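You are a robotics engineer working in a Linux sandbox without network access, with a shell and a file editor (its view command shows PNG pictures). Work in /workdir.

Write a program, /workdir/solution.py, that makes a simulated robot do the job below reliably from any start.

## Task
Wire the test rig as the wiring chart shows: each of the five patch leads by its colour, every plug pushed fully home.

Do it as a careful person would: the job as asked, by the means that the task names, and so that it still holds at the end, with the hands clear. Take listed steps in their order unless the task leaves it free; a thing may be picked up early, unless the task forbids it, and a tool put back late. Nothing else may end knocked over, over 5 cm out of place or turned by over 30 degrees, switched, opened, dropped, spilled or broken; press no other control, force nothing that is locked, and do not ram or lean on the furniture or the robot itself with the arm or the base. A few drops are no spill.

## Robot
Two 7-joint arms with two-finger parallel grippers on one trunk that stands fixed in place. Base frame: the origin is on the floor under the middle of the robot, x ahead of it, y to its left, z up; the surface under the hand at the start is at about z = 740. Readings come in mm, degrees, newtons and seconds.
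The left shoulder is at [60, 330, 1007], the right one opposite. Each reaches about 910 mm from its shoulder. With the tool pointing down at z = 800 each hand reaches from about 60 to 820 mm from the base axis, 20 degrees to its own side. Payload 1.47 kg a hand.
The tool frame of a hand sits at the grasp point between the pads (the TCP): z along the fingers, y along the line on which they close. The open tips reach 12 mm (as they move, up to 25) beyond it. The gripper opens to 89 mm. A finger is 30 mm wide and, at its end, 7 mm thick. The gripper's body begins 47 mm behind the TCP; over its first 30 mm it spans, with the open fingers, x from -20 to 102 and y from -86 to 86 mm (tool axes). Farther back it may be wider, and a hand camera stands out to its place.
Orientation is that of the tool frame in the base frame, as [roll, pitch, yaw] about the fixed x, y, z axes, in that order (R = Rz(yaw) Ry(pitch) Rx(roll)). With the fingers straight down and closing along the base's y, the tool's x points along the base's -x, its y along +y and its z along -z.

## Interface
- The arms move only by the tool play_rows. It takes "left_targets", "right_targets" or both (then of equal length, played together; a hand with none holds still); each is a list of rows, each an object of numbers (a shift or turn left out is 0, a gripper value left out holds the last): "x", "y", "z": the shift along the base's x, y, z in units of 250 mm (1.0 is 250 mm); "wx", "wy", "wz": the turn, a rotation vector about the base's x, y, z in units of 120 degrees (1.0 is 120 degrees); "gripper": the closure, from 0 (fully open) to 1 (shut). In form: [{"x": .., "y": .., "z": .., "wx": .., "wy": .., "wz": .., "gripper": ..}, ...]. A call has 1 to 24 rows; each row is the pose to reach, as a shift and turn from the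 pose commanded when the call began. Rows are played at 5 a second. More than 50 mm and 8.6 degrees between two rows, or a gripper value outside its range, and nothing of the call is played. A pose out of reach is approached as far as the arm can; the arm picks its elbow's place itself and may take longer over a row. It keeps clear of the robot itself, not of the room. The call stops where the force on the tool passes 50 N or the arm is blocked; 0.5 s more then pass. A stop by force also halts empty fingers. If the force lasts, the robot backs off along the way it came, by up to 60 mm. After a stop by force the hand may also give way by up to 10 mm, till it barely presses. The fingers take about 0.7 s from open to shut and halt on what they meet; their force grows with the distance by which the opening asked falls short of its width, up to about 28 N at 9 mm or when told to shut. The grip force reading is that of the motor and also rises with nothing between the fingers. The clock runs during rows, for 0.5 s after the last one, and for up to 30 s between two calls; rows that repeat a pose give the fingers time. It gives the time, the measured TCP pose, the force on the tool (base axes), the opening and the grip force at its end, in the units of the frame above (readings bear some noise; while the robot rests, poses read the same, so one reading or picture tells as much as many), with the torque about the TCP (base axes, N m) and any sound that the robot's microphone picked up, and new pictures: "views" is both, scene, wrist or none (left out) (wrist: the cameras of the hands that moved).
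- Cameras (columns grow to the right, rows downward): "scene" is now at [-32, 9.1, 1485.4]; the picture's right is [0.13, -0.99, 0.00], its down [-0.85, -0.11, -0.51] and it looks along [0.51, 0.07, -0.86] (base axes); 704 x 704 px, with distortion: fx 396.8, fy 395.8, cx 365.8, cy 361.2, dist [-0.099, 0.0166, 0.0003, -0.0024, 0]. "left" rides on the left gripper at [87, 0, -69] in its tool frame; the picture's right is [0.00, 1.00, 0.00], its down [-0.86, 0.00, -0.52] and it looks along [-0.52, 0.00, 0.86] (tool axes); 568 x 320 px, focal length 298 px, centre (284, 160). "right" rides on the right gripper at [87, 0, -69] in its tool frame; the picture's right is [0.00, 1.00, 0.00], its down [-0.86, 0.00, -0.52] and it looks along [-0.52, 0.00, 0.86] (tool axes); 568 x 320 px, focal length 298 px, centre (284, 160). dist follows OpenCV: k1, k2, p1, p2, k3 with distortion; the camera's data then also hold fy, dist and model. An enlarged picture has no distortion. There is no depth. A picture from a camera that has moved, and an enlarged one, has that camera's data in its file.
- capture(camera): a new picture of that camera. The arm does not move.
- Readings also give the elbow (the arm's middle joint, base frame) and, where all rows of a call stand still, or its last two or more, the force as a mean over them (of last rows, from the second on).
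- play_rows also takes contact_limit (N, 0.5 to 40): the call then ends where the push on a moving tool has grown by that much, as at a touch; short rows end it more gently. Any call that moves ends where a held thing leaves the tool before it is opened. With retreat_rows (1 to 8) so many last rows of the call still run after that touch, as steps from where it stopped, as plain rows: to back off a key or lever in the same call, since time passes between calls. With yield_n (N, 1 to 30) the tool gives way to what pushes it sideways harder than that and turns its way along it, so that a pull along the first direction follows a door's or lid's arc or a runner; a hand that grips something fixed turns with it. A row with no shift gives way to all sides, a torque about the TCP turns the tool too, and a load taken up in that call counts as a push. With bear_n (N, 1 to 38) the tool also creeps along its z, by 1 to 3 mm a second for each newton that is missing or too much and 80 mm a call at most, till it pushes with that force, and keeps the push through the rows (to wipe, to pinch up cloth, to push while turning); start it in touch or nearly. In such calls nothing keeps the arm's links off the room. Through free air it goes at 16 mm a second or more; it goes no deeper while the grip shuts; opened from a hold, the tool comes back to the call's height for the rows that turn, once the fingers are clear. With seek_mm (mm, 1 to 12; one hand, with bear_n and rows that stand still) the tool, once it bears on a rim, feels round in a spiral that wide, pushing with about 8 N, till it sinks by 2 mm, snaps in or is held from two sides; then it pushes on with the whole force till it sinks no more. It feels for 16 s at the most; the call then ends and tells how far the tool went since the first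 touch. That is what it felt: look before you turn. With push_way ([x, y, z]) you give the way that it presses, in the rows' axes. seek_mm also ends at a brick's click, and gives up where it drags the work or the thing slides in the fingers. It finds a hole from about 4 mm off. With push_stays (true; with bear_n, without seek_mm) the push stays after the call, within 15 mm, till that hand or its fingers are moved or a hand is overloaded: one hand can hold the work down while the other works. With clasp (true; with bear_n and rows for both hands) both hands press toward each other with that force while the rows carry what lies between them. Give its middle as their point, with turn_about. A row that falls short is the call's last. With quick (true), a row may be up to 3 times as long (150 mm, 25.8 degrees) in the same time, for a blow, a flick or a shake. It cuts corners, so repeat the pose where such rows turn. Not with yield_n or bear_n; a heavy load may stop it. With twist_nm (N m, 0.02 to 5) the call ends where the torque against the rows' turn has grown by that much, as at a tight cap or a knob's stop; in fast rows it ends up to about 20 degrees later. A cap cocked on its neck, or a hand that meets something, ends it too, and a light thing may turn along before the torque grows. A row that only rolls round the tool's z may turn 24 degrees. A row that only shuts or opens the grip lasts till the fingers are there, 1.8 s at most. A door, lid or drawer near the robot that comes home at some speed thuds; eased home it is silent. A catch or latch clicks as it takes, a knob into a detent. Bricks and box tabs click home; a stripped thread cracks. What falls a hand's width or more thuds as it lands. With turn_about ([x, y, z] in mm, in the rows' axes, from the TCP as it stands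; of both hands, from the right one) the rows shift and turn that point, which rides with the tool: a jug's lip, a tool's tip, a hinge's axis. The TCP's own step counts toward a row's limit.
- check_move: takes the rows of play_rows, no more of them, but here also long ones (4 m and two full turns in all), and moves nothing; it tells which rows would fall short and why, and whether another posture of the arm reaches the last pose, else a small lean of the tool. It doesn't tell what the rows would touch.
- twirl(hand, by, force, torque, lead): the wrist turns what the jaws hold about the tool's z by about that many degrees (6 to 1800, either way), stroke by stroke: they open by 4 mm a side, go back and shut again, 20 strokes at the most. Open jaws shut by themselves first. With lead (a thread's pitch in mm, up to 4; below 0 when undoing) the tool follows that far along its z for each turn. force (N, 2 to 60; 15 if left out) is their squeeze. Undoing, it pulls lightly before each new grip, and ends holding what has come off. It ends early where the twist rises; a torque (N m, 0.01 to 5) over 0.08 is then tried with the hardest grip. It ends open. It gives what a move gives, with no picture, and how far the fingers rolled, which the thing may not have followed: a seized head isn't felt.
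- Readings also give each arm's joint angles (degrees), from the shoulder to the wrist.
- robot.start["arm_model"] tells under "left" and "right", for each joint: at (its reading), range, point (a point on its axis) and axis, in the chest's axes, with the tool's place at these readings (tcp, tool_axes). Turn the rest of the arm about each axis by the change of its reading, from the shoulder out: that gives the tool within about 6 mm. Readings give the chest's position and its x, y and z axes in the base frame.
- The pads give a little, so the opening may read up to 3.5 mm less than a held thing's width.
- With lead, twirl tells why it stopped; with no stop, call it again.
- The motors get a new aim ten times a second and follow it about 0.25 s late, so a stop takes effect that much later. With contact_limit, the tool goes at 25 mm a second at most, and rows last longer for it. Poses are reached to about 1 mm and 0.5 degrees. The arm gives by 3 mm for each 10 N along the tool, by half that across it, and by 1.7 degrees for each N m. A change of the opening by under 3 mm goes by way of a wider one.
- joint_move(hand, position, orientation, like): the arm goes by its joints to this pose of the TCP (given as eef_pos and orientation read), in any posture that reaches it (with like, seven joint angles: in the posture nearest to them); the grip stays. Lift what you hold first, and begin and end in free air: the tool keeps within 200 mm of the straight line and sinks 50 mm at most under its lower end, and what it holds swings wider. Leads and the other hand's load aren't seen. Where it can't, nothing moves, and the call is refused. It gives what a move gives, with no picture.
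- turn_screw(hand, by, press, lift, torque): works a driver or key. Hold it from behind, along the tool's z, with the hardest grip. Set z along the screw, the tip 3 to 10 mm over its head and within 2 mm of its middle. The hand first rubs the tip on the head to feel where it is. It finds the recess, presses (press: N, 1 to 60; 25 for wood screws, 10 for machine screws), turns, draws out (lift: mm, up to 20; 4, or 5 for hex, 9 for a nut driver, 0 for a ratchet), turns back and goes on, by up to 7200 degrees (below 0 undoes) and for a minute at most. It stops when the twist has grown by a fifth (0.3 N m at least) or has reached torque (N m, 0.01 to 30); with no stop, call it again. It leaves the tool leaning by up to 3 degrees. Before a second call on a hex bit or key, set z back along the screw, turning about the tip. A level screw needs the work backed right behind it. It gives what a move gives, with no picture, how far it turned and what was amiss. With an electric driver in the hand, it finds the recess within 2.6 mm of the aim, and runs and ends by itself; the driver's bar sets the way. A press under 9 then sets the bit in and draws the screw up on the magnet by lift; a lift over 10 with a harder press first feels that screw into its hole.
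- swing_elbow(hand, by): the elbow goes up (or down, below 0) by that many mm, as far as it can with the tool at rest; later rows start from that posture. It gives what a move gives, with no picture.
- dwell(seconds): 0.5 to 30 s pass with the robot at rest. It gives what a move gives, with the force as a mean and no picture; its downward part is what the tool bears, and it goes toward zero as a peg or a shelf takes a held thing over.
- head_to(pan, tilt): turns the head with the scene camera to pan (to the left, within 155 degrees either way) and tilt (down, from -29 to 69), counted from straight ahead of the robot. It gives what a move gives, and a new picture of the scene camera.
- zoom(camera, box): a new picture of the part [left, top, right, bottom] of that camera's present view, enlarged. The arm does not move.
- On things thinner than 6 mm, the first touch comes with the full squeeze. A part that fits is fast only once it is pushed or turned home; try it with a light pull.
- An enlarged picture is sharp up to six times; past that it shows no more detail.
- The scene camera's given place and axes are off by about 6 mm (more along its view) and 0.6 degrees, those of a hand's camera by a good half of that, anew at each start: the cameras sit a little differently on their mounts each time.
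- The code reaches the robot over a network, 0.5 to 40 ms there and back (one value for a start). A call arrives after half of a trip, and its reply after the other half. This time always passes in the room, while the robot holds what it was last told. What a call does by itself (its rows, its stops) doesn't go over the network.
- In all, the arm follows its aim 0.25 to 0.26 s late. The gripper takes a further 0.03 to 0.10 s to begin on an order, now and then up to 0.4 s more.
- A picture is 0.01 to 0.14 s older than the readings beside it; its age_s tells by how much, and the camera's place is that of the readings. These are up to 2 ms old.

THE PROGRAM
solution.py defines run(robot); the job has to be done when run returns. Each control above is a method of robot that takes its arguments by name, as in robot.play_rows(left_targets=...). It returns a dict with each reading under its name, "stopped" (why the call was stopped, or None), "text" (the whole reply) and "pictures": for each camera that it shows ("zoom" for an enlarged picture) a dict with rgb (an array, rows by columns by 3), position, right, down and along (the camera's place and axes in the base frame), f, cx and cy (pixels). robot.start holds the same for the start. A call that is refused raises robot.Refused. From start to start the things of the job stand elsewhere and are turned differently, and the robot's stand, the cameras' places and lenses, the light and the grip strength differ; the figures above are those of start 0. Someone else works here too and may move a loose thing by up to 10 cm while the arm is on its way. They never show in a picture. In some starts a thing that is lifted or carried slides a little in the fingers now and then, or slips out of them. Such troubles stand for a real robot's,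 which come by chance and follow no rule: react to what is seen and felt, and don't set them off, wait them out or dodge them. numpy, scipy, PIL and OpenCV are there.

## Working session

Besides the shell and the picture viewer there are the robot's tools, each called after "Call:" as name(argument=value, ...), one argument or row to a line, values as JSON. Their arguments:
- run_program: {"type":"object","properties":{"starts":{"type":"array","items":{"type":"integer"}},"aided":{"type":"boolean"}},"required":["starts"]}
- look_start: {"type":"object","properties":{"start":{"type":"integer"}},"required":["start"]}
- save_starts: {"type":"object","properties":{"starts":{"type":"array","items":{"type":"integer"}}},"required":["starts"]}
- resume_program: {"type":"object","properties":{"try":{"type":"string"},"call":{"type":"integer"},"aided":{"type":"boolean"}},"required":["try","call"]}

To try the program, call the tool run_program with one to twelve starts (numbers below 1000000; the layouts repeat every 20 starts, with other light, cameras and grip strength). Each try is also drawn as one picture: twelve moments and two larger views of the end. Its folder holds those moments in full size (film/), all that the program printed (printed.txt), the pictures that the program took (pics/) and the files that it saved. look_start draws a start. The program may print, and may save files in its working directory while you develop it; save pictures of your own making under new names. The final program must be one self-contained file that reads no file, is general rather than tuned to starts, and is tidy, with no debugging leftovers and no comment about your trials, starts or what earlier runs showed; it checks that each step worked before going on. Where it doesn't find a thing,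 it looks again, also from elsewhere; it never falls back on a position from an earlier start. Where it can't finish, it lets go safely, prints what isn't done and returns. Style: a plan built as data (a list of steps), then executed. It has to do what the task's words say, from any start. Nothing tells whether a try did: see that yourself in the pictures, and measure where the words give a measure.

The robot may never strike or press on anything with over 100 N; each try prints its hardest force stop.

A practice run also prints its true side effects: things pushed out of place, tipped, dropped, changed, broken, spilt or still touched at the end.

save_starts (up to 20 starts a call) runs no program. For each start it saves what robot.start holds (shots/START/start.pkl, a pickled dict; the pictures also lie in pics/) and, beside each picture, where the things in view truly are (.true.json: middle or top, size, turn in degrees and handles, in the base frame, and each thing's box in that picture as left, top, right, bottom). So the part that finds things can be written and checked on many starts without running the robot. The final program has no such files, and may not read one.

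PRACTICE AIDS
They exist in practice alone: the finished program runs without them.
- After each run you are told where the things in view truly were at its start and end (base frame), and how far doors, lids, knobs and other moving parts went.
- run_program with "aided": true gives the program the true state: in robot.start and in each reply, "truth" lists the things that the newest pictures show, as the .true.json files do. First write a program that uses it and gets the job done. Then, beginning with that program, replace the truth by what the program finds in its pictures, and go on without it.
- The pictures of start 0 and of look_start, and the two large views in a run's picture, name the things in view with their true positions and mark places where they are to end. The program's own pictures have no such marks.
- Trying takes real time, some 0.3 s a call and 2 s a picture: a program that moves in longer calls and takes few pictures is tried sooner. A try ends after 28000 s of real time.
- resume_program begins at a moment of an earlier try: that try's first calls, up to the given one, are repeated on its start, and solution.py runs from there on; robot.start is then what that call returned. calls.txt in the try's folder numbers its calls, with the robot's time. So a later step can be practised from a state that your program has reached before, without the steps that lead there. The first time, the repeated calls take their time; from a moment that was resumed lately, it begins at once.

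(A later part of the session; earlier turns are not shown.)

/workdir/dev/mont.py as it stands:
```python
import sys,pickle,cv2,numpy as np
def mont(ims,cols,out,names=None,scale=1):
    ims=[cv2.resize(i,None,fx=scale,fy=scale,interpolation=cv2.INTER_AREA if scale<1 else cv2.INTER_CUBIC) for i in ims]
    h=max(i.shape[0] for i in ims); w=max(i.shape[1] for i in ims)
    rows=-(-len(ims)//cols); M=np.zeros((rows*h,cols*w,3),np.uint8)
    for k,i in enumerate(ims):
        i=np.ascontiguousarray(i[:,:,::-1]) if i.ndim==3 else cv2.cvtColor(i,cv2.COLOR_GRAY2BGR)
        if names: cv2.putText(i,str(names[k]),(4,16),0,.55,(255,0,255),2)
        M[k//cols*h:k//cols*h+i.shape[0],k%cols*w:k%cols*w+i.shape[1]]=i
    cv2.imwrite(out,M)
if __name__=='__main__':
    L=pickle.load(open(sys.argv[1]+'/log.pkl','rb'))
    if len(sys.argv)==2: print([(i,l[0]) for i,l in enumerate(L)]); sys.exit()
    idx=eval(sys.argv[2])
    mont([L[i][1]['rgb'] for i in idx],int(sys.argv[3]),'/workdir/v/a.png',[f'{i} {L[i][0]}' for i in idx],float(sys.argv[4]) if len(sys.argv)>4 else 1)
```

```bash
cd /workdir; cat src/c_move.py
```

```text
# ---------------------------------------------------------------- the hands

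def other_hand(hand):
    return "right" if hand == "left" else "left"


def tool_frame(pose):
    return Frame(np.array(pose[:3], float), Rotation.from_euler("ZXY", pose[3:], degrees=True).as_matrix() @ DOWN)


def tool_pose(hand, frame):
    """A tool frame as a pose whose yaw lies on the side to which that wrist turns freely."""
    yaw, roll, lean = Rotation.from_matrix(frame.axes @ DOWN).as_euler("ZXY", degrees=True)
    return np.array([*frame.at, SIDE[hand] * ((SIDE[hand] * yaw + 70) % 360 - 70), roll, lean])


def shifted(pose, by):
    return pose + np.append(by, np.zeros(3))


def drawn_back(pose, distance):
    """A pose moved back along the fingers."""
    return shifted(pose, -distance * tool_frame(pose).axes[:, 2])


def at_height(pose, z):
    return np.array([*pose[:2], z, *pose[3:]])


def grip_frame(slant, depth):
    """A plug in the tool frame.  It lies at a slant to the pads' end, which stays behind the body's
    front face and reaches past the plug's axis by depth."""
    axes = turn([0, 90 - slant, 0])
    ahead = 3 - BODY[2] - 2 * PAD_CORNER[0] * np.cos(np.radians(slant))
    return Frame(PAD_CORNER + axes @ [depth, 0, ahead], axes)


def finger_boxes(width):
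    boxes = []
    for box in FINGER_BOXES:
        corners = np.array(box, float) + [0, width / 2, 0]
        boxes += [np.sort(corners * [1, sign, 1], axis=0) for sign in (1, -1)]
    return boxes


@lru_cache(maxsize=None)
def gripper_points(width):
    grids = [np.meshgrid(*(np.linspace(a, b, int((b - a) / 11) + 2) for a, b in zip(*box)))
             for box in finger_boxes(width) + HAND_BOXES]
    return np.concatenate([np.reshape(grid, (3, -1)).T for grid in grids])


def collides(poses, width, obstacles):
    points = np.concatenate([outward(tool_frame(pose), gripper_points(width)) for pose in poses])
    for box in obstacles:
        local = inward(box.frame, points)
        if np.all((local > box.low) & (local < box.high), axis=1).any():
            return True
    return False


class Body:
    """The robot's arms and head, with its latest readings."""

    def __init__(self, robot):
        self.robot, self.state, self.sounds = robot, robot.start, []

    def call(self, control, **arguments):
        try:
            reply = getattr(self.robot, control)(**arguments)
        except self.robot.Refused as reason:
            raise Trouble(f"{control} was refused: {reason}")
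        self.sounds += [line for line in reply["text"].splitlines() if line.startswith("heard")]
        if "left_eef_pos" in reply:
            self.state = reply
        return reply

    def frame(self, hand):
        axes = Rotation.from_euler("xyz", self.state[f"{hand}_orientation"], degrees=True).as_matrix()
        return Frame(np.array(self.state[f"{hand}_eef_pos"], float), axes)

    def pose(self, hand):
        return tool_pose(hand, self.frame(hand))

    def width(self, hand):
        return self.state[f"{hand}_width"]

    def force(self, hand):
        return np.array(self.state.get(f"{hand}_mean force", self.state[f"{hand}_contact_force"]))

    def holds(self, hand):
        return 6 < self.width(hand) < 20 and self.state[f"{hand}_finger_force"] > 12

    def rows(self, hand, poses, step, sweep):
        """Rows through poses from where the hand is, each with the number of the pose it leads to."""
        start, last, rows = self.frame(hand), self.pose(hand), []
        for number, pose in enumerate(poses):
            way = pose - last
            count = max(1, int(np.ceil(max(np.linalg.norm(way[:3]) / step, np.abs(way[3:]).sum() / sweep))))
            for k in range(1, count + 1):
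                frame = tool_frame(last + way * k / count)
                spin = Rotation.from_matrix(frame.axes @ start.axes.T).as_rotvec(degrees=True)
                values = np.append((frame.at - start.at) / 250, spin / 120).tolist()
                rows.append((number, dict(zip(("x", "y", "z", "wx", "wy", "wz"), values))))
            last = pose
        return rows

    def can_reach(self, hand, poses):
        rows = [row for _, row in self.rows(hand, poses, 300, 50)]
        try:
            return "every row is in reach" in self.robot.check_move(**{f"{hand}_targets": rows})["text"]
        except self.robot.Refused:
            return False

    def move(self, hand, *poses, step=45.0, opening=None, touch=None):
        """Go through poses.  With touch (N), stop at a contact and tell whether there was one."""
        options = {"contact_limit": touch} if touch else {}
        grip = {} if opening is None else {"gripper": 1 - opening / 89}
        held = self.holds(hand) and opening is None
        for _ in range(6):
            rows = self.rows(hand, poses, step, 8.0)
            self.call("play_rows", **{f"{hand}_targets": [{**row, **grip} for _, row in rows[:24]]}, **options)
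            if held and not self.holds(hand):
                raise Trouble("the plug left the fingers")
            if self.state["stopped"] or len(rows) <= 24:
                break
            poses = poses[rows[24][0]:]
        if self.state["stopped"] and touch:
            return True
        if self.state["stopped"] or np.linalg.norm(self.frame(hand).at - poses[-1][:3]) > 15:
            raise Trouble(f"the {hand} hand did not arrive: {self.state['stopped']}")
        return False

    def settle(self, hand, local, target, tolerance):
        """Work off what a move left of the way, till a point of the tool is at a target."""
        for _ in range(5):
            miss = target - outward(self.frame(hand), local)
            if np.linalg.norm(miss * [1, 1, 0.4]) < tolerance:
                return
            self.move(hand, shifted(self.pose(hand), 0.7 * miss))

    def unwind(self, hand, pose):
        """Go through free air to a pose, in a posture far from the joints' ends."""
        frame = tool_frame(pose)
        self.call("joint_move", hand=hand, position=frame.at.tolist(), like=EASY_POSTURE,
                  orientation=Rotation.from_matrix(frame.axes).as_euler("xyz", degrees=True).tolist())

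    def grip(self, hand, opening):
        self.call("play_rows", **{f"{hand}_targets": [{"gripper": 1 - opening / 89}] * 2})

    def press(self, hand, force):
        self.call("play_rows", **{f"{hand}_targets": [{"z": 0.0}] * 8}, bear_n=force, push_way=[0, 0, -1])


class Eyes:
    """The three cameras, with what is known of their mounts and their colour casts."""

    def __init__(self, body):
        self.body, self.pictures = body, dict(body.state["pictures"])
        self.mounts = {hand: within(body.frame(hand), camera_frame(self.pictures[hand])) for hand in SIDE}
        self.errors = {camera: np.zeros(6) for camera in self.pictures}
        self.greys = {camera: np.full(3, 150.0) for camera in self.pictures}

    def turn_head(self, point):
        x, y, z = point - self.pictures["scene"]["position"]
        pan, tilt = np.degrees([np.arctan2(y, x), np.arctan2(-z, np.hypot(x, y))])
        self.pictures["scene"] = self.body.call("head_to", pan=float(pan), tilt=float(min(tilt, 68)))["pictures"]["scene"]

    def aim(self, hand, point, distance, yaw, roll, lean):
        """The pose at which a hand's camera faces a point from a distance."""
        camera = attached(tool_frame([0, 0, 0, yaw, roll, lean]), self.mounts[hand])
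        return np.array([*(point - outward(camera, distance * UP)), yaw, roll, lean])

    def look(self, camera, point, span):
        """A view enlarged round a point so that its height spans that many mm there."""
        whole = self.pictures[camera]
        frame = camera_frame(whole) if camera == "scene" else attached(self.body.frame(camera), self.mounts[camera])
        size = np.array(whole["rgb"].shape[1::-1])
        x, y, z = inward(nudged(frame, self.errors[camera]), point)
        half = size / 2 * np.clip(span * whole["f"] / z / size[1], 1 / 6, 0.98)
        middle = np.clip(np.array([whole["cx"], whole["cy"]]) + whole["f"] * np.array([x, y]) / z, half, size - half)
        box = np.round(np.append(middle - half, middle + half)).astype(int).tolist()
        picture = self.body.call("zoom", camera=camera, box=box)["pictures"]["zoom"]
        return View(picture, self.errors[camera], self.greys[camera])
```

```bash
cd /workdir; cat src/d_job.py
```

```text
# ---------------------------------------------------------------- the job

class Job:
    """What is known of the bench, and the steps of the plan."""

    def __init__(self, robot):
        self.body = Body(robot)
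        self.eyes = Eyes(self.body)
        self.rig = self.chart = None
        self.sightings, self.overview = [], []
        self.wiring = {}        # socket: the colour it is to get
        self.seated = {}        # socket: the colour that is in it
        self.hints = {}         # colour: where a loose plug of it was last seen or laid
        self.grips = {}         # hand: the plug that it holds, in the tool frame

    # ------------------------------------------------------------ getting about

    def socket(self, name):
        return outward(self.rig, SOCKETS[name])

    def chart_box(self):
        board = attached(self.chart, Frame(np.zeros(3), turn([0, CHART_LEAN, 0])))
        return Box(board, (-8, -CHART_HALF_WIDTH - 8, -20), (60, CHART_HALF_WIDTH + 8, CHART_HEIGHT + 8))

    def obstacles(self, but=None):
        boxes = [Box(self.rig, (-2000, -2000, -100), (2000, 2000, 0)), self.chart_box()]
        boxes += [Box(self.rig, *corners) for corners in RIG_BOXES]
        return boxes + [Box(Frame(self.socket(name), self.rig.axes), (-9, -9, 0), (9, 9, 48))
                        for name in self.seated if name != but]

    def route(self, hand, pose):
        """Poses that lead up, across over everything, and down to a pose."""
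        ends = (self.body.pose(hand), pose)
        return [at_height(end, max(end[2], TRAVEL_Z)) for end in ends] + [pose]

    def travel(self, hand, pose, opening=None):
        route = self.route(hand, pose)
        start = self.body.pose(hand)
        self.body.move(hand, *[p for p in route[:2] if p[2] > TRAVEL_Z - 1 and
                               min(np.abs(p - start).max(), np.abs(p - pose).max()) > 10], pose, opening=opening)

    def stand_by(self, hand):
        """Go beside the rig, out of the head's view, with the hand's camera on the sockets."""
        pose = np.array([*outward(self.rig, [-60, 370 * SIDE[hand], 170]), 0, -50 * SIDE[hand], 0])
        if np.abs(self.body.pose(hand) - pose).max() > 8:
            self.travel(hand, pose)

    def clear_view(self):
        for hand, side in SIDE.items():
            self.body.move(hand, np.array([330, 450 * side, 1060, 0, 0, 0]))

    # ------------------------------------------------------------ the rig and the chart

    def learn_grey(self, camera, views):
        samples = [view.colours(pixels[view.shows(pixels, 2)])[0] for view in views
                   for pixels in [view.pixels(outward(self.rig, GREY_SPOTS))] if view.shows(pixels, 2).any()]
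        self.eyes.greys[camera] = self.eyes.greys[camera] * np.median(np.concatenate(samples), axis=0)

    def sight_rig(self, camera, point, span):
        view = self.eyes.look(camera, point, span)
        rig, _ = match_rig(view, self.rig, (15, 15, 3))
        numbers, pixels = sight_rings(view, rig)
        self.sightings.append((camera, view, numbers, pixels))
        return view, len(numbers)

    def adjust(self):
        self.rig, errors = adjust(self.rig, self.sightings)
        self.eyes.errors.update(errors)

    def find_rig(self):
        for y in (0, 300, -300):
            ahead = standing(440, y, TABLE_Z, 0)
            self.eyes.turn_head(ahead.at)
            rig, fit = match_rig(self.eyes.look("scene", ahead.at + 55 * UP, 800), ahead, (150, 220, 30))
            if fit > 0.35:
                self.rig, self.sightings = rig, []
                self.eyes.turn_head(rig.at)
                view, count = self.sight_rig("scene", rig.at + 55 * UP, 440)
                if count >= 6:
                    self.adjust()
                    return self.learn_grey("scene", [view])
        raise Trouble("the rig is not in sight")

    def read_chart(self):
        chart = attached(self.rig, standing(190, 0, 0, 0))
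        for span, reach in ((800, (100, 250, 21)), (480, (15, 15, 3))):
            view = self.eyes.look("scene", outward(chart, 188 * CHART_UP), span)
            chart, fit = match_chart(view, chart, reach)
        leads = read_wiring(view, chart)
        if fit < 0.3 or any(len(sockets) != 2 for sockets in leads.values()):
            raise Trouble("the chart cannot be read")
        self.chart = chart
        self.wiring = {socket: colour for colour, sockets in leads.items() for socket in sockets}

    def calibrate(self, hand):
        """Measure how a hand's camera sits, from views of the sockets."""
        side, views, count = SIDE[hand], [], 0
        for place, distance, angles in CALIBRATION_VIEWS:
            point = outward(self.rig, np.multiply(place, [1, side, 1]))
            self.body.move(hand, self.eyes.aim(hand, point, distance, *np.multiply(angles, [side, side, 1])))
            view, seen = self.sight_rig(hand, point, 0.7 * distance)
            views.append(view)
            count += seen
        self.stand_by(hand)
        if count < 15:
            raise Trouble(f"the {hand} camera sees too few sockets")
        self.adjust()
        self.sight_rig(hand, self.rig.at + 60 * UP, 200)
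        self.adjust()
        self.learn_grey(hand, views)

    # ------------------------------------------------------------ finding plugs

    def look_round(self):
        for hand in SIDE:
            self.stand_by(hand)
        self.overview = [self.eyes.look("scene", outward(self.rig, [-30, 290 * side, 0]), 680) for side in (1, -1)]

    def likely_places(self, colour):
        """Where the head's pictures show something like a loose plug, the likeliest first."""
        found = []
        for view in self.overview:
            for score, pixel, _ in plug_spots(view, colour, view.scale(self.rig.at)):
                eye, way = view.ray(pixel)
                place = eye + way * (TABLE_Z + 12 - eye[2]) / way[2]
                x, y, _ = inward(self.rig, place)
                if -280 < x < 250 and abs(y) < 620 and crossings(self.chart_box(), eye, place) > 1:
                    on_rig = min(crossings(Box(self.rig, *corners), eye, place) for corners in RIG_BOXES) < 1
                    found.append((score - 0.5 * on_rig, place))
        places = []
        for _, place in sorted(found, key=lambda f: -f[0]):
            if all(np.linalg.norm(place - other) > 70 for other in places):
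                places.append(place)
        return places

    def places(self, colour):
        yield from [self.hints.pop(colour)] if colour in self.hints else self.likely_places(colour)[:1]
        self.look_round()
        yield from self.likely_places(colour)[:4]
        for x, y in product((-150, 30), (0, 300, -300)):
            yield outward(self.rig, [x, y, 12])

    def nearer_hand(self, place):
        return "left" if place[1] > 0 else "right"

    def find_plugs(self, colour):
        """The loose plugs of a colour at the first place that has any, and the hand that saw them."""
        for place in self.places(colour):
            hand = self.nearer_hand(place)
            self.stand_by(other_hand(hand))
            views = []
            for offset in (80, -50):
                self.travel(hand, np.array([place[0] - 55, place[1] + offset * SIDE[hand], TRAVEL_Z, 0, 0, 10]))
                views.append(self.eyes.look(hand, place, 240))
            plugs = [plug for plug in stereo_plugs(views, colour, place)
                     if all(np.linalg.norm(plug.at - self.socket(name) - BODY[2] * UP) > 12 for name in self.seated)]
            if plugs:
                return hand, plugs
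        raise Trouble(f"no loose {colour} plug is in sight")

    # ------------------------------------------------------------ taking a plug

    def grasps(self, hand, plug, slants):
        """Ways to take a plug as (cost, grip, pose), the best first."""
        level = along(plug.at, plug.axes[:, 2])
        roll = heading(within(level, plug))
        ways = []
        for slant, depth, spin in product(slants, (8, 6, 4), range(-180, 180, 10)):
            grip = grip_frame(slant, depth)
            pose = tool_pose(hand, carrier(nudged(level, [0, 0, 0, 0, 0, spin]), grip))
            if abs(pose[4]) < 35 and -45 < pose[5] < 68:
                skew = abs((spin - roll + 45) % 90 - 45)
                cost = (abs(slant - slants[0]) / 8 + (8 - depth) / 4 + abs(pose[4]) / 10 + (skew / 25) ** 2
                        + abs(pose[3]) / 60)
                ways.append((cost, grip, pose))
        return sorted(ways, key=lambda way: way[0])

    def choose_grasp(self, hands, plugs, slants, opening):
        obstacles = self.obstacles()
        plugs = sorted(plugs, key=lambda plug: -abs(inward(self.rig, plug.at)[1]))
        for plug, hand in product(plugs, hands):
            free = (way for way in self.grasps(hand, plug, slants)
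                    if not collides([drawn_back(way[2], d) for d in (0, 25, STAND_OFF)], opening, obstacles))
            for _, grip, pose in islice(free, 4):
                if self.body.can_reach(hand, self.route(hand, drawn_back(pose, STAND_OFF)) + [pose]):
                    return hand, plug, grip, pose
        return None

    def take(self, hand, plug, grip, pose, colour, opening):
        self.stand_by(other_hand(hand))
        self.travel(hand, drawn_back(pose, STAND_OFF), opening)
        view = self.eyes.look(hand, plug.at, 90)
        view.fingers = self.fingers(hand)
        now, shares = fit_plug([view], plug, colour, slack=(1.5, 1.5, 1.5, 4, 4, 4))
        if shares[0] < 0.35:
            raise Trouble(f"the {colour} plug has moved")
        before, after = (along(frame.at, frame.axes[:, 2]) for frame in (plug, now))
        pose = shifted(pose, now.at - plug.at)
        near = drawn_back(pose, 8)
        self.body.move(hand, near, step=20)
        self.body.settle(hand, grip.at, outward(tool_frame(near), grip.at), 1.0)
        self.body.move(hand, shifted(self.body.pose(hand), (pose - near)[:3]), step=2.5, touch=3)
        self.body.grip(hand, 0)
        if not self.body.holds(hand) or self.body.width(hand) > 15:
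            raise Trouble(f"the fingers did not close on the sides of the {colour} plug")
        held = within(self.body.frame(hand), now)
        self.grips[hand] = Frame(held.at * [1, 0, 1], grip.axes)

    def fingers(self, hand):
        return [Box(self.body.frame(hand), *box) for box in finger_boxes(self.body.width(hand))]

    def lay_other_end(self, hand, colour, socket):
        """Lift the lead till its other plug hangs free, and lower that onto the table before the rig."""
        start = self.body.pose(hand)
        y = SOCKETS[socket][1]
        y -= 90 * np.sign(y)
        over = np.array([*outward(self.rig, [-215, y, 320]), 0, 0, 0])
        top = np.array([start[0] - 30, start[1] - 20 * SIDE[hand], over[2], 0, 0, 0])
        self.body.move(hand, shifted(start, 100 * UP), top, over, over, over, step=20)
        self.body.move(hand, shifted(over, -120 * UP), step=12)
        self.hints[colour] = outward(self.rig, [-140, y, 20])

    # ------------------------------------------------------------ plugging in

    def upright(self, hand, point, yaw, height):
        """The pose that holds the plug pin down with its front face at a height over a point."""
        plug = Frame(point + (BODY[2] + height) * UP, turn(UP * yaw) @ DOWN)
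        return tool_pose(hand, carrier(plug, self.grips[hand]))

    def way_in(self, hand, socket):
        """A free yaw for a socket, and the poses that lead to the hover over it."""
        point, obstacles = self.socket(socket), self.obstacles(but=socket)
        for (back, rise), yaw in product(((70, 10), (10, 70)), (0, 15, -15, 30, -30, 45, -45, 65, 90)):
            yaw = heading(self.rig) + SIDE[hand] * yaw
            home, hover = (self.upright(hand, point, yaw, height) for height in (0, HOVER))
            gate = shifted(hover, turn(UP * yaw) @ [-back, 0, rise])
            if not collides([home, hover, (hover + gate) / 2, gate, drawn_back(home, 30)], 24, obstacles):
                if self.body.can_reach(hand, [gate, hover, home]):
                    return yaw, [gate, hover]
        raise Trouble(f"the hand has no room at {socket}")

    def socket_views(self, hand, point):
        """The held plug over its socket, from its own hand and from the other."""
        views = [self.eyes.look(camera, point + 38 * UP, 100) for camera in (hand, other_hand(hand))]
        for view in views:
            view.fingers = self.fingers(hand)
        return views

    def sight_grip(self, hand, colour, socket):
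        """Measure how the plug lies in the fingers, against the socket's ring."""
        point = self.socket(socket)
        views = self.socket_views(hand, point)
        rings = [ring_centre(view, point, 4) for view in views]
        for view, ring in zip(views, rings):
            if ring is not None:
                view.camera = view.camera._replace(at=view.camera.at + point - ring)
        tool = self.body.frame(hand)
        prior = attached(tool, self.grips[hand])
        fits = [fit_plug(views, nudged(prior, [0, 0, slide, 0, tilt, 0]), colour, prior, (8, 1, 8, 2, 25, 3))
                for slide, tilt in product((0, -7, 7), (0, -20, 20))]
        plug, shares = max(fits, key=lambda fit: fit[1].sum())
        if shares.min() < 0.3:
            raise Trouble(f"the {colour} plug cannot be made out in the fingers")
        self.grips[hand] = within(tool, plug)

    def insert(self, hand, colour, socket, lead_in):
        point = self.socket(socket)
        yaw, poses = self.way_in(hand, socket)
        self.body.move(hand, *lead_in(poses[0]), *poses, step=20)
        for _ in range(3):
            self.sight_grip(hand, colour, socket)
            near = self.upright(hand, point, yaw, PIN + 3)
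            self.body.move(hand, near, step=10)
            self.body.settle(hand, pin_tip(self.grips[hand]), point + 3 * UP, 0.5)
            self.body.move(hand, shifted(self.body.pose(hand), -10 * UP), step=1.5, touch=3)
            if self.body.pose(hand)[2] < near[2] - 7:
                break
            self.body.move(hand, self.upright(hand, point, yaw, HOVER), step=10)
        else:
            raise Trouble(f"the {colour} plug does not enter {socket}")
        self.body.sounds.clear()
        self.body.press(hand, 20)
        self.body.move(hand, self.body.pose(hand))
        self.let_go(hand)
        self.seated[socket] = colour

    def let_go(self, hand):
        self.body.grip(hand, 24)
        self.grips.pop(hand, None)
        self.body.move(hand, drawn_back(self.body.pose(hand), 60), step=15)

    def connect(self, colour, socket):
        first = colour not in self.seated.values()
        opening = 24 if first else 30
        hand, plugs = self.find_plugs(colour)
        choice = self.choose_grasp((hand, other_hand(hand)), plugs, (60, 52, 68, 45), opening)
        if not choice:
            raise Trouble(f"no hand can take the {colour} plug")
        hand = choice[0]
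        self.take(*choice, colour, opening)
        if first:
            self.lay_other_end(hand, colour, socket)
            self.insert(hand, colour, socket, lambda gate: [])
        else:
            start = self.body.pose(hand)
            self.insert(hand, colour, socket, lambda gate: [shifted(start, 30 * UP), np.append(start[:2], gate[2:])])

    def wiring_plan(self):
        """The leads from the back of the rig to its front, each from its outer socket inward."""
        def order(socket):
            lead = [SOCKETS[name][0] for name, colour in self.wiring.items() if colour == self.wiring[socket]]
            return -sum(lead), self.wiring[socket], -abs(SOCKETS[socket][1])
        return [("connect", self.wiring[socket], socket) for socket in sorted(self.wiring, key=order)
                if socket not in self.seated]

    def recover(self):
        for hand in SIDE:
            if self.body.holds(hand):
                self.let_go(hand)


PREPARATION = [("clear_view",), ("find_rig",), ("read_chart",), ("calibrate", "left"), ("calibrate", "right"),
               ("look_round",)]


def carry_out(job, plan):
    for name, *arguments in plan:
        for _ in range(2):
            try:
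                getattr(job, name)(*arguments)
                break
            except Trouble as trouble:
                print(f"{name} {arguments}: {trouble}")
                job.recover()


def run(robot):
    job = Job(robot)
    carry_out(job, PREPARATION)
    carry_out(job, job.wiring_plan())
    carry_out(job, [("look_round",)])
```

```bash
cd /workdir; cat dev/wrap.py; cat dev/viz.py
```

```text
# ================================================================ development logging
import pickle as _pickle, time as _time, traceback as _tb
_D = dict(job=None, log=[], n=0, truth=[], ims=[], cpu=0)
def _desc(p):
    e = p.axes[:, 2]; q = along(p.at, e)
    return (f"c{outward(p,[0,0,3]).round(1).tolist()} psi {np.degrees(np.arctan2(-e[1],-e[0])):.0f} tilt {90-np.degrees(np.arcsin(-e[2])):.1f} "
            f"roll {(heading(within(q,p))+45)%90-45:.0f}")
def _true(colour, at=None):
    T = [t for t in _D['truth'] if t['name'] == colour + ' banana plug']
    if at is not None and T: T = [min(T, key=lambda t: np.linalg.norm(np.array(t['centre']) - at))]
    return [(t['centre'], t.get('yaw'), t.get('tilt')) for t in T]
def _overlay(view, plug, colour, text='', size=260, mm=36):
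    c = view.pixels(outward(plug, [0, 0, 3])); k = size / 2 / (mm * view.scale(plug.at))
    M = np.array([[k, 0, size / 2 - k * c[0]], [0, k, size / 2 - k * c[1]]])
    im = cv2.warpAffine(np.clip(view.image * 150, 0, 255).astype(np.uint8), M, (size, size), flags=cv2.INTER_CUBIC)
    P, n, f, w = find_edges(view, plug, colour, 1.5)
    for a, ww, ff in zip(view.pixels(P), w, f):
        q = M @ np.append(a, 1); cv2.circle(im, (int(q[0] * 16), int(q[1] * 16)), 14, (0, 255, 255) if ww > .5 and abs(ff) < .6 else (255, 0, 255), -1, cv2.LINE_AA, 4)
    q = M @ np.append(view.pixels(pin_tip(plug)), 1); cv2.circle(im, (int(q[0] * 16), int(q[1] * 16)), 30, (255, 255, 0), 1, cv2.LINE_AA, 4)
    cv2.putText(im, text, (3, 13), 0, .42, (255, 255, 255), 1, cv2.LINE_AA)
    return im
_call0 = Body.call
def _call(self, control, **kw):
    r = _D['reply'] = _call0(self, control, **kw); _D['n'] += 1
    if r.get('truth'): 
        names = {t['name'] for t in r['truth']}
        _D['truth'] = r['truth'] + [t for t in _D['truth'] if t['name'] not in names]
    if control in ('play_rows', 'joint_move'):
        h = kw.get('hand') or ('left' if 'left_targets' in kw else 'right')
        extra = [l for l in r['text'].split('\n') if not l.startswith(('left_', 'right_', 'chest', 'head', 'clock', 'left j', 'right j', 'stops so'))]
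        if VERBOSE or extra:
            print(f"    {r['clock']:.1f} {h[0]} n{len(kw.get(h+'_targets',[]))}", self.pose(h).round(1).tolist(), 'F', self.force(h).round(1).tolist(), 'w', self.width(h), r[h + '_finger_force'],
                  'q', np.round(r[h + '_joint angles']).astype(int).tolist(), 'el', round(r[h + '_elbow'][2]), ' | '.join(extra).replace('the force on the tool changed by as much as was asked','touch').split('; the commanded')[0][:170])
    return r
Body.call = _call
_reach0 = Body.can_reach
def _reach(self, hand, poses):
    ok = _reach0(self, hand, poses)
    if not ok: print('   cannot reach', hand, poses[-1].round(0).tolist())
    return ok
Body.can_reach = _reach
_look0 = Eyes.look
def _look(self, camera, point, span):
    v = _look0(self, camera, point, span); s = self.body.state
    v.index = len(_D['log'])
    _D['log'].append((camera, _D['reply']['pictures']['zoom'], {k: x for k, x in s.items() if k != 'pictures'},
                      dict(error=self.errors[camera], grey=self.greys[camera], point=point, step=_D.get('step'), grips={k: tuple(g) for k, g in _D['job'].grips.items()}, rig=_D['job'].rig and tuple(_D['job'].rig), truth=_D['truth'], seated=dict(_D['job'].seated))))
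    return v
Eyes.look = _look
_stereo0 = stereo_plugs
def stereo_plugs(views, colour, near):
    R = _stereo0(views, colour, near)
    print(f'  stereo #{views[0].index}', colour, near.round(0).tolist(), 'true', _true(colour))
    for p in R:
        sh = [round(outline_share(v, p, colour), 2) for v in views]
        print('     found', _desc(p), sh)
        _D['ims'] += [_overlay(v, p, colour, f'#{v.index} stereo {s}') for v, s in zip(views, sh)]
    return R
_fit0 = fit_plug
def fit_plug(views, plug, colour, *a, **k):
    r = _fit0(views, plug, colour, *a, **k); _D['fit'] = (views, colour, r); return r
def _wrap(name, after=None):
    f0 = getattr(Job, name)
    def f(self, *a, **k):
        _D['job'] = self
        if name in ('connect', 'calibrate', 'find_rig', 'read_chart', 'inspect', 'recover', 'look_round'):
            _D['step'] = (name, *a); print(f"{self.body.state.get('clock')} call {_D['n']} == {name} {a} cpu {_time.process_time():.0f}")
        try: r = f0(self, *a, **k)
        finally:
            if after: after(self, *a)
        return r
    setattr(Job, name, f)
def _a_rig(s, *a):
    if s.rig: print('  rig', s.rig.at.round(1), round(heading(s.rig), 2), {k: e.round(2).tolist() for k, e in s.eyes.errors.items()}, [(c, len(n)) for c, _, n, _ in s.sightings], {k: g.round().tolist() for k, g in s.eyes.greys.items()})
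def _a_chart(s, *a):
    if s.chart: print('  chart', s.chart.at.round(0), round(heading(s.chart), 1), s.wiring)
def _a_take(s, hand, plug, grip, pose, colour, *a):
    views, _, (p, sh) = _D['fit']
    print('  take', hand, 'pose', pose.round(0).tolist(), 'refit', _desc(p), sh.round(2), 'true', _true(colour, p.at), 'nominal', grip.at.round(1), 'held', hand in s.grips and s.grips[hand].at.round(1), 'w', s.body.width(hand))
    _D['ims'] += [_overlay(v, p, colour, f'#{v.index} pre {x:.2f}') for v, x in zip(views, sh)]
def _a_grip(s, hand, colour, socket):
    views = _D['fit'][0]; g = s.grips[hand]; p = attached(s.body.frame(hand), g); sh = [outline_share(v, p, colour) for v in views]
    print(f'  grip #{views[0].index}', _desc(p), np.round(sh, 2), 'true', _true(colour, p.at), 'held', g.at.round(1), 'slant', round(np.degrees(np.arctan2(g.axes[2, 2], g.axes[0, 2])), 1),
          'anchors', [(v.camera.at - nudged(v.given, s.eyes.errors[c]).at).round(1).tolist() for v, c in zip(views, (hand, other_hand(hand)))])
    _D['ims'] += [_overlay(v, p, colour, f'#{v.index} grip {x:.2f}') for v, x in zip(views, sh)]
def _a_connect(s, colour, socket): print('  after', socket, s.socket(socket).round(1), _true(colour))
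for _n, _a in dict(find_rig=_a_rig, calibrate=_a_rig, read_chart=_a_chart, take=_a_take, sight_grip=_a_grip, connect=_a_connect, recover=None, look_round=None, inspect=None).items():
    if hasattr(Job, _n): _wrap(_n, _a)
_run0 = run
def run(robot):
    try: (globals().get('experiment') or _run0)(robot)
    except Exception: print(_tb.format_exc())
    _pickle.dump(_D['log'], open('log.pkl', 'wb'))
    ims = _D['ims']
    for k in range(0, len(ims), 28):
        part = ims[k:k + 28] + [0 * ims[0]] * (-len(ims[k:k + 28]) % 7)
        cv2.imwrite(f'fits{k // 28}.png', np.vstack([np.hstack(part[i:i + 7]) for i in range(0, len(part), 7)])[:, :, ::-1])
    print('calls', _D['n'], 'pictures', len(_D['log']), 'cpu', round(_time.process_time()))
import sys,pickle,time; sys.path.insert(0,'/workdir/dev')
from mont import mont
for f in ('src/a_head','src/b_see','src/c_move','src/d_job'): exec(open(f'/workdir/{f}.py').read(),globals())
_w=open('/workdir/dev/wrap.py').read(); exec(_w[:_w.index('_call0 =')],globals())
desc,overlay=_desc,_overlay
def load(run): return pickle.load(open(f'/workdir/runs/{run}/log.pkl','rb'))
def toolf(s,h): return Frame(np.array(s[h+'_eef_pos']),Rotation.from_euler('xyz',s[h+'_orientation'],degrees=True).as_matrix())
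def V(L,i,hand=None):
    c,p,s,m=L[i]; v=View(p,m['error'],m['grey']); v.index=i
    if hand: v.fingers=[Box(toolf(s,hand),*b) for b in finger_boxes(s[hand+'_width'])]
    return v
```

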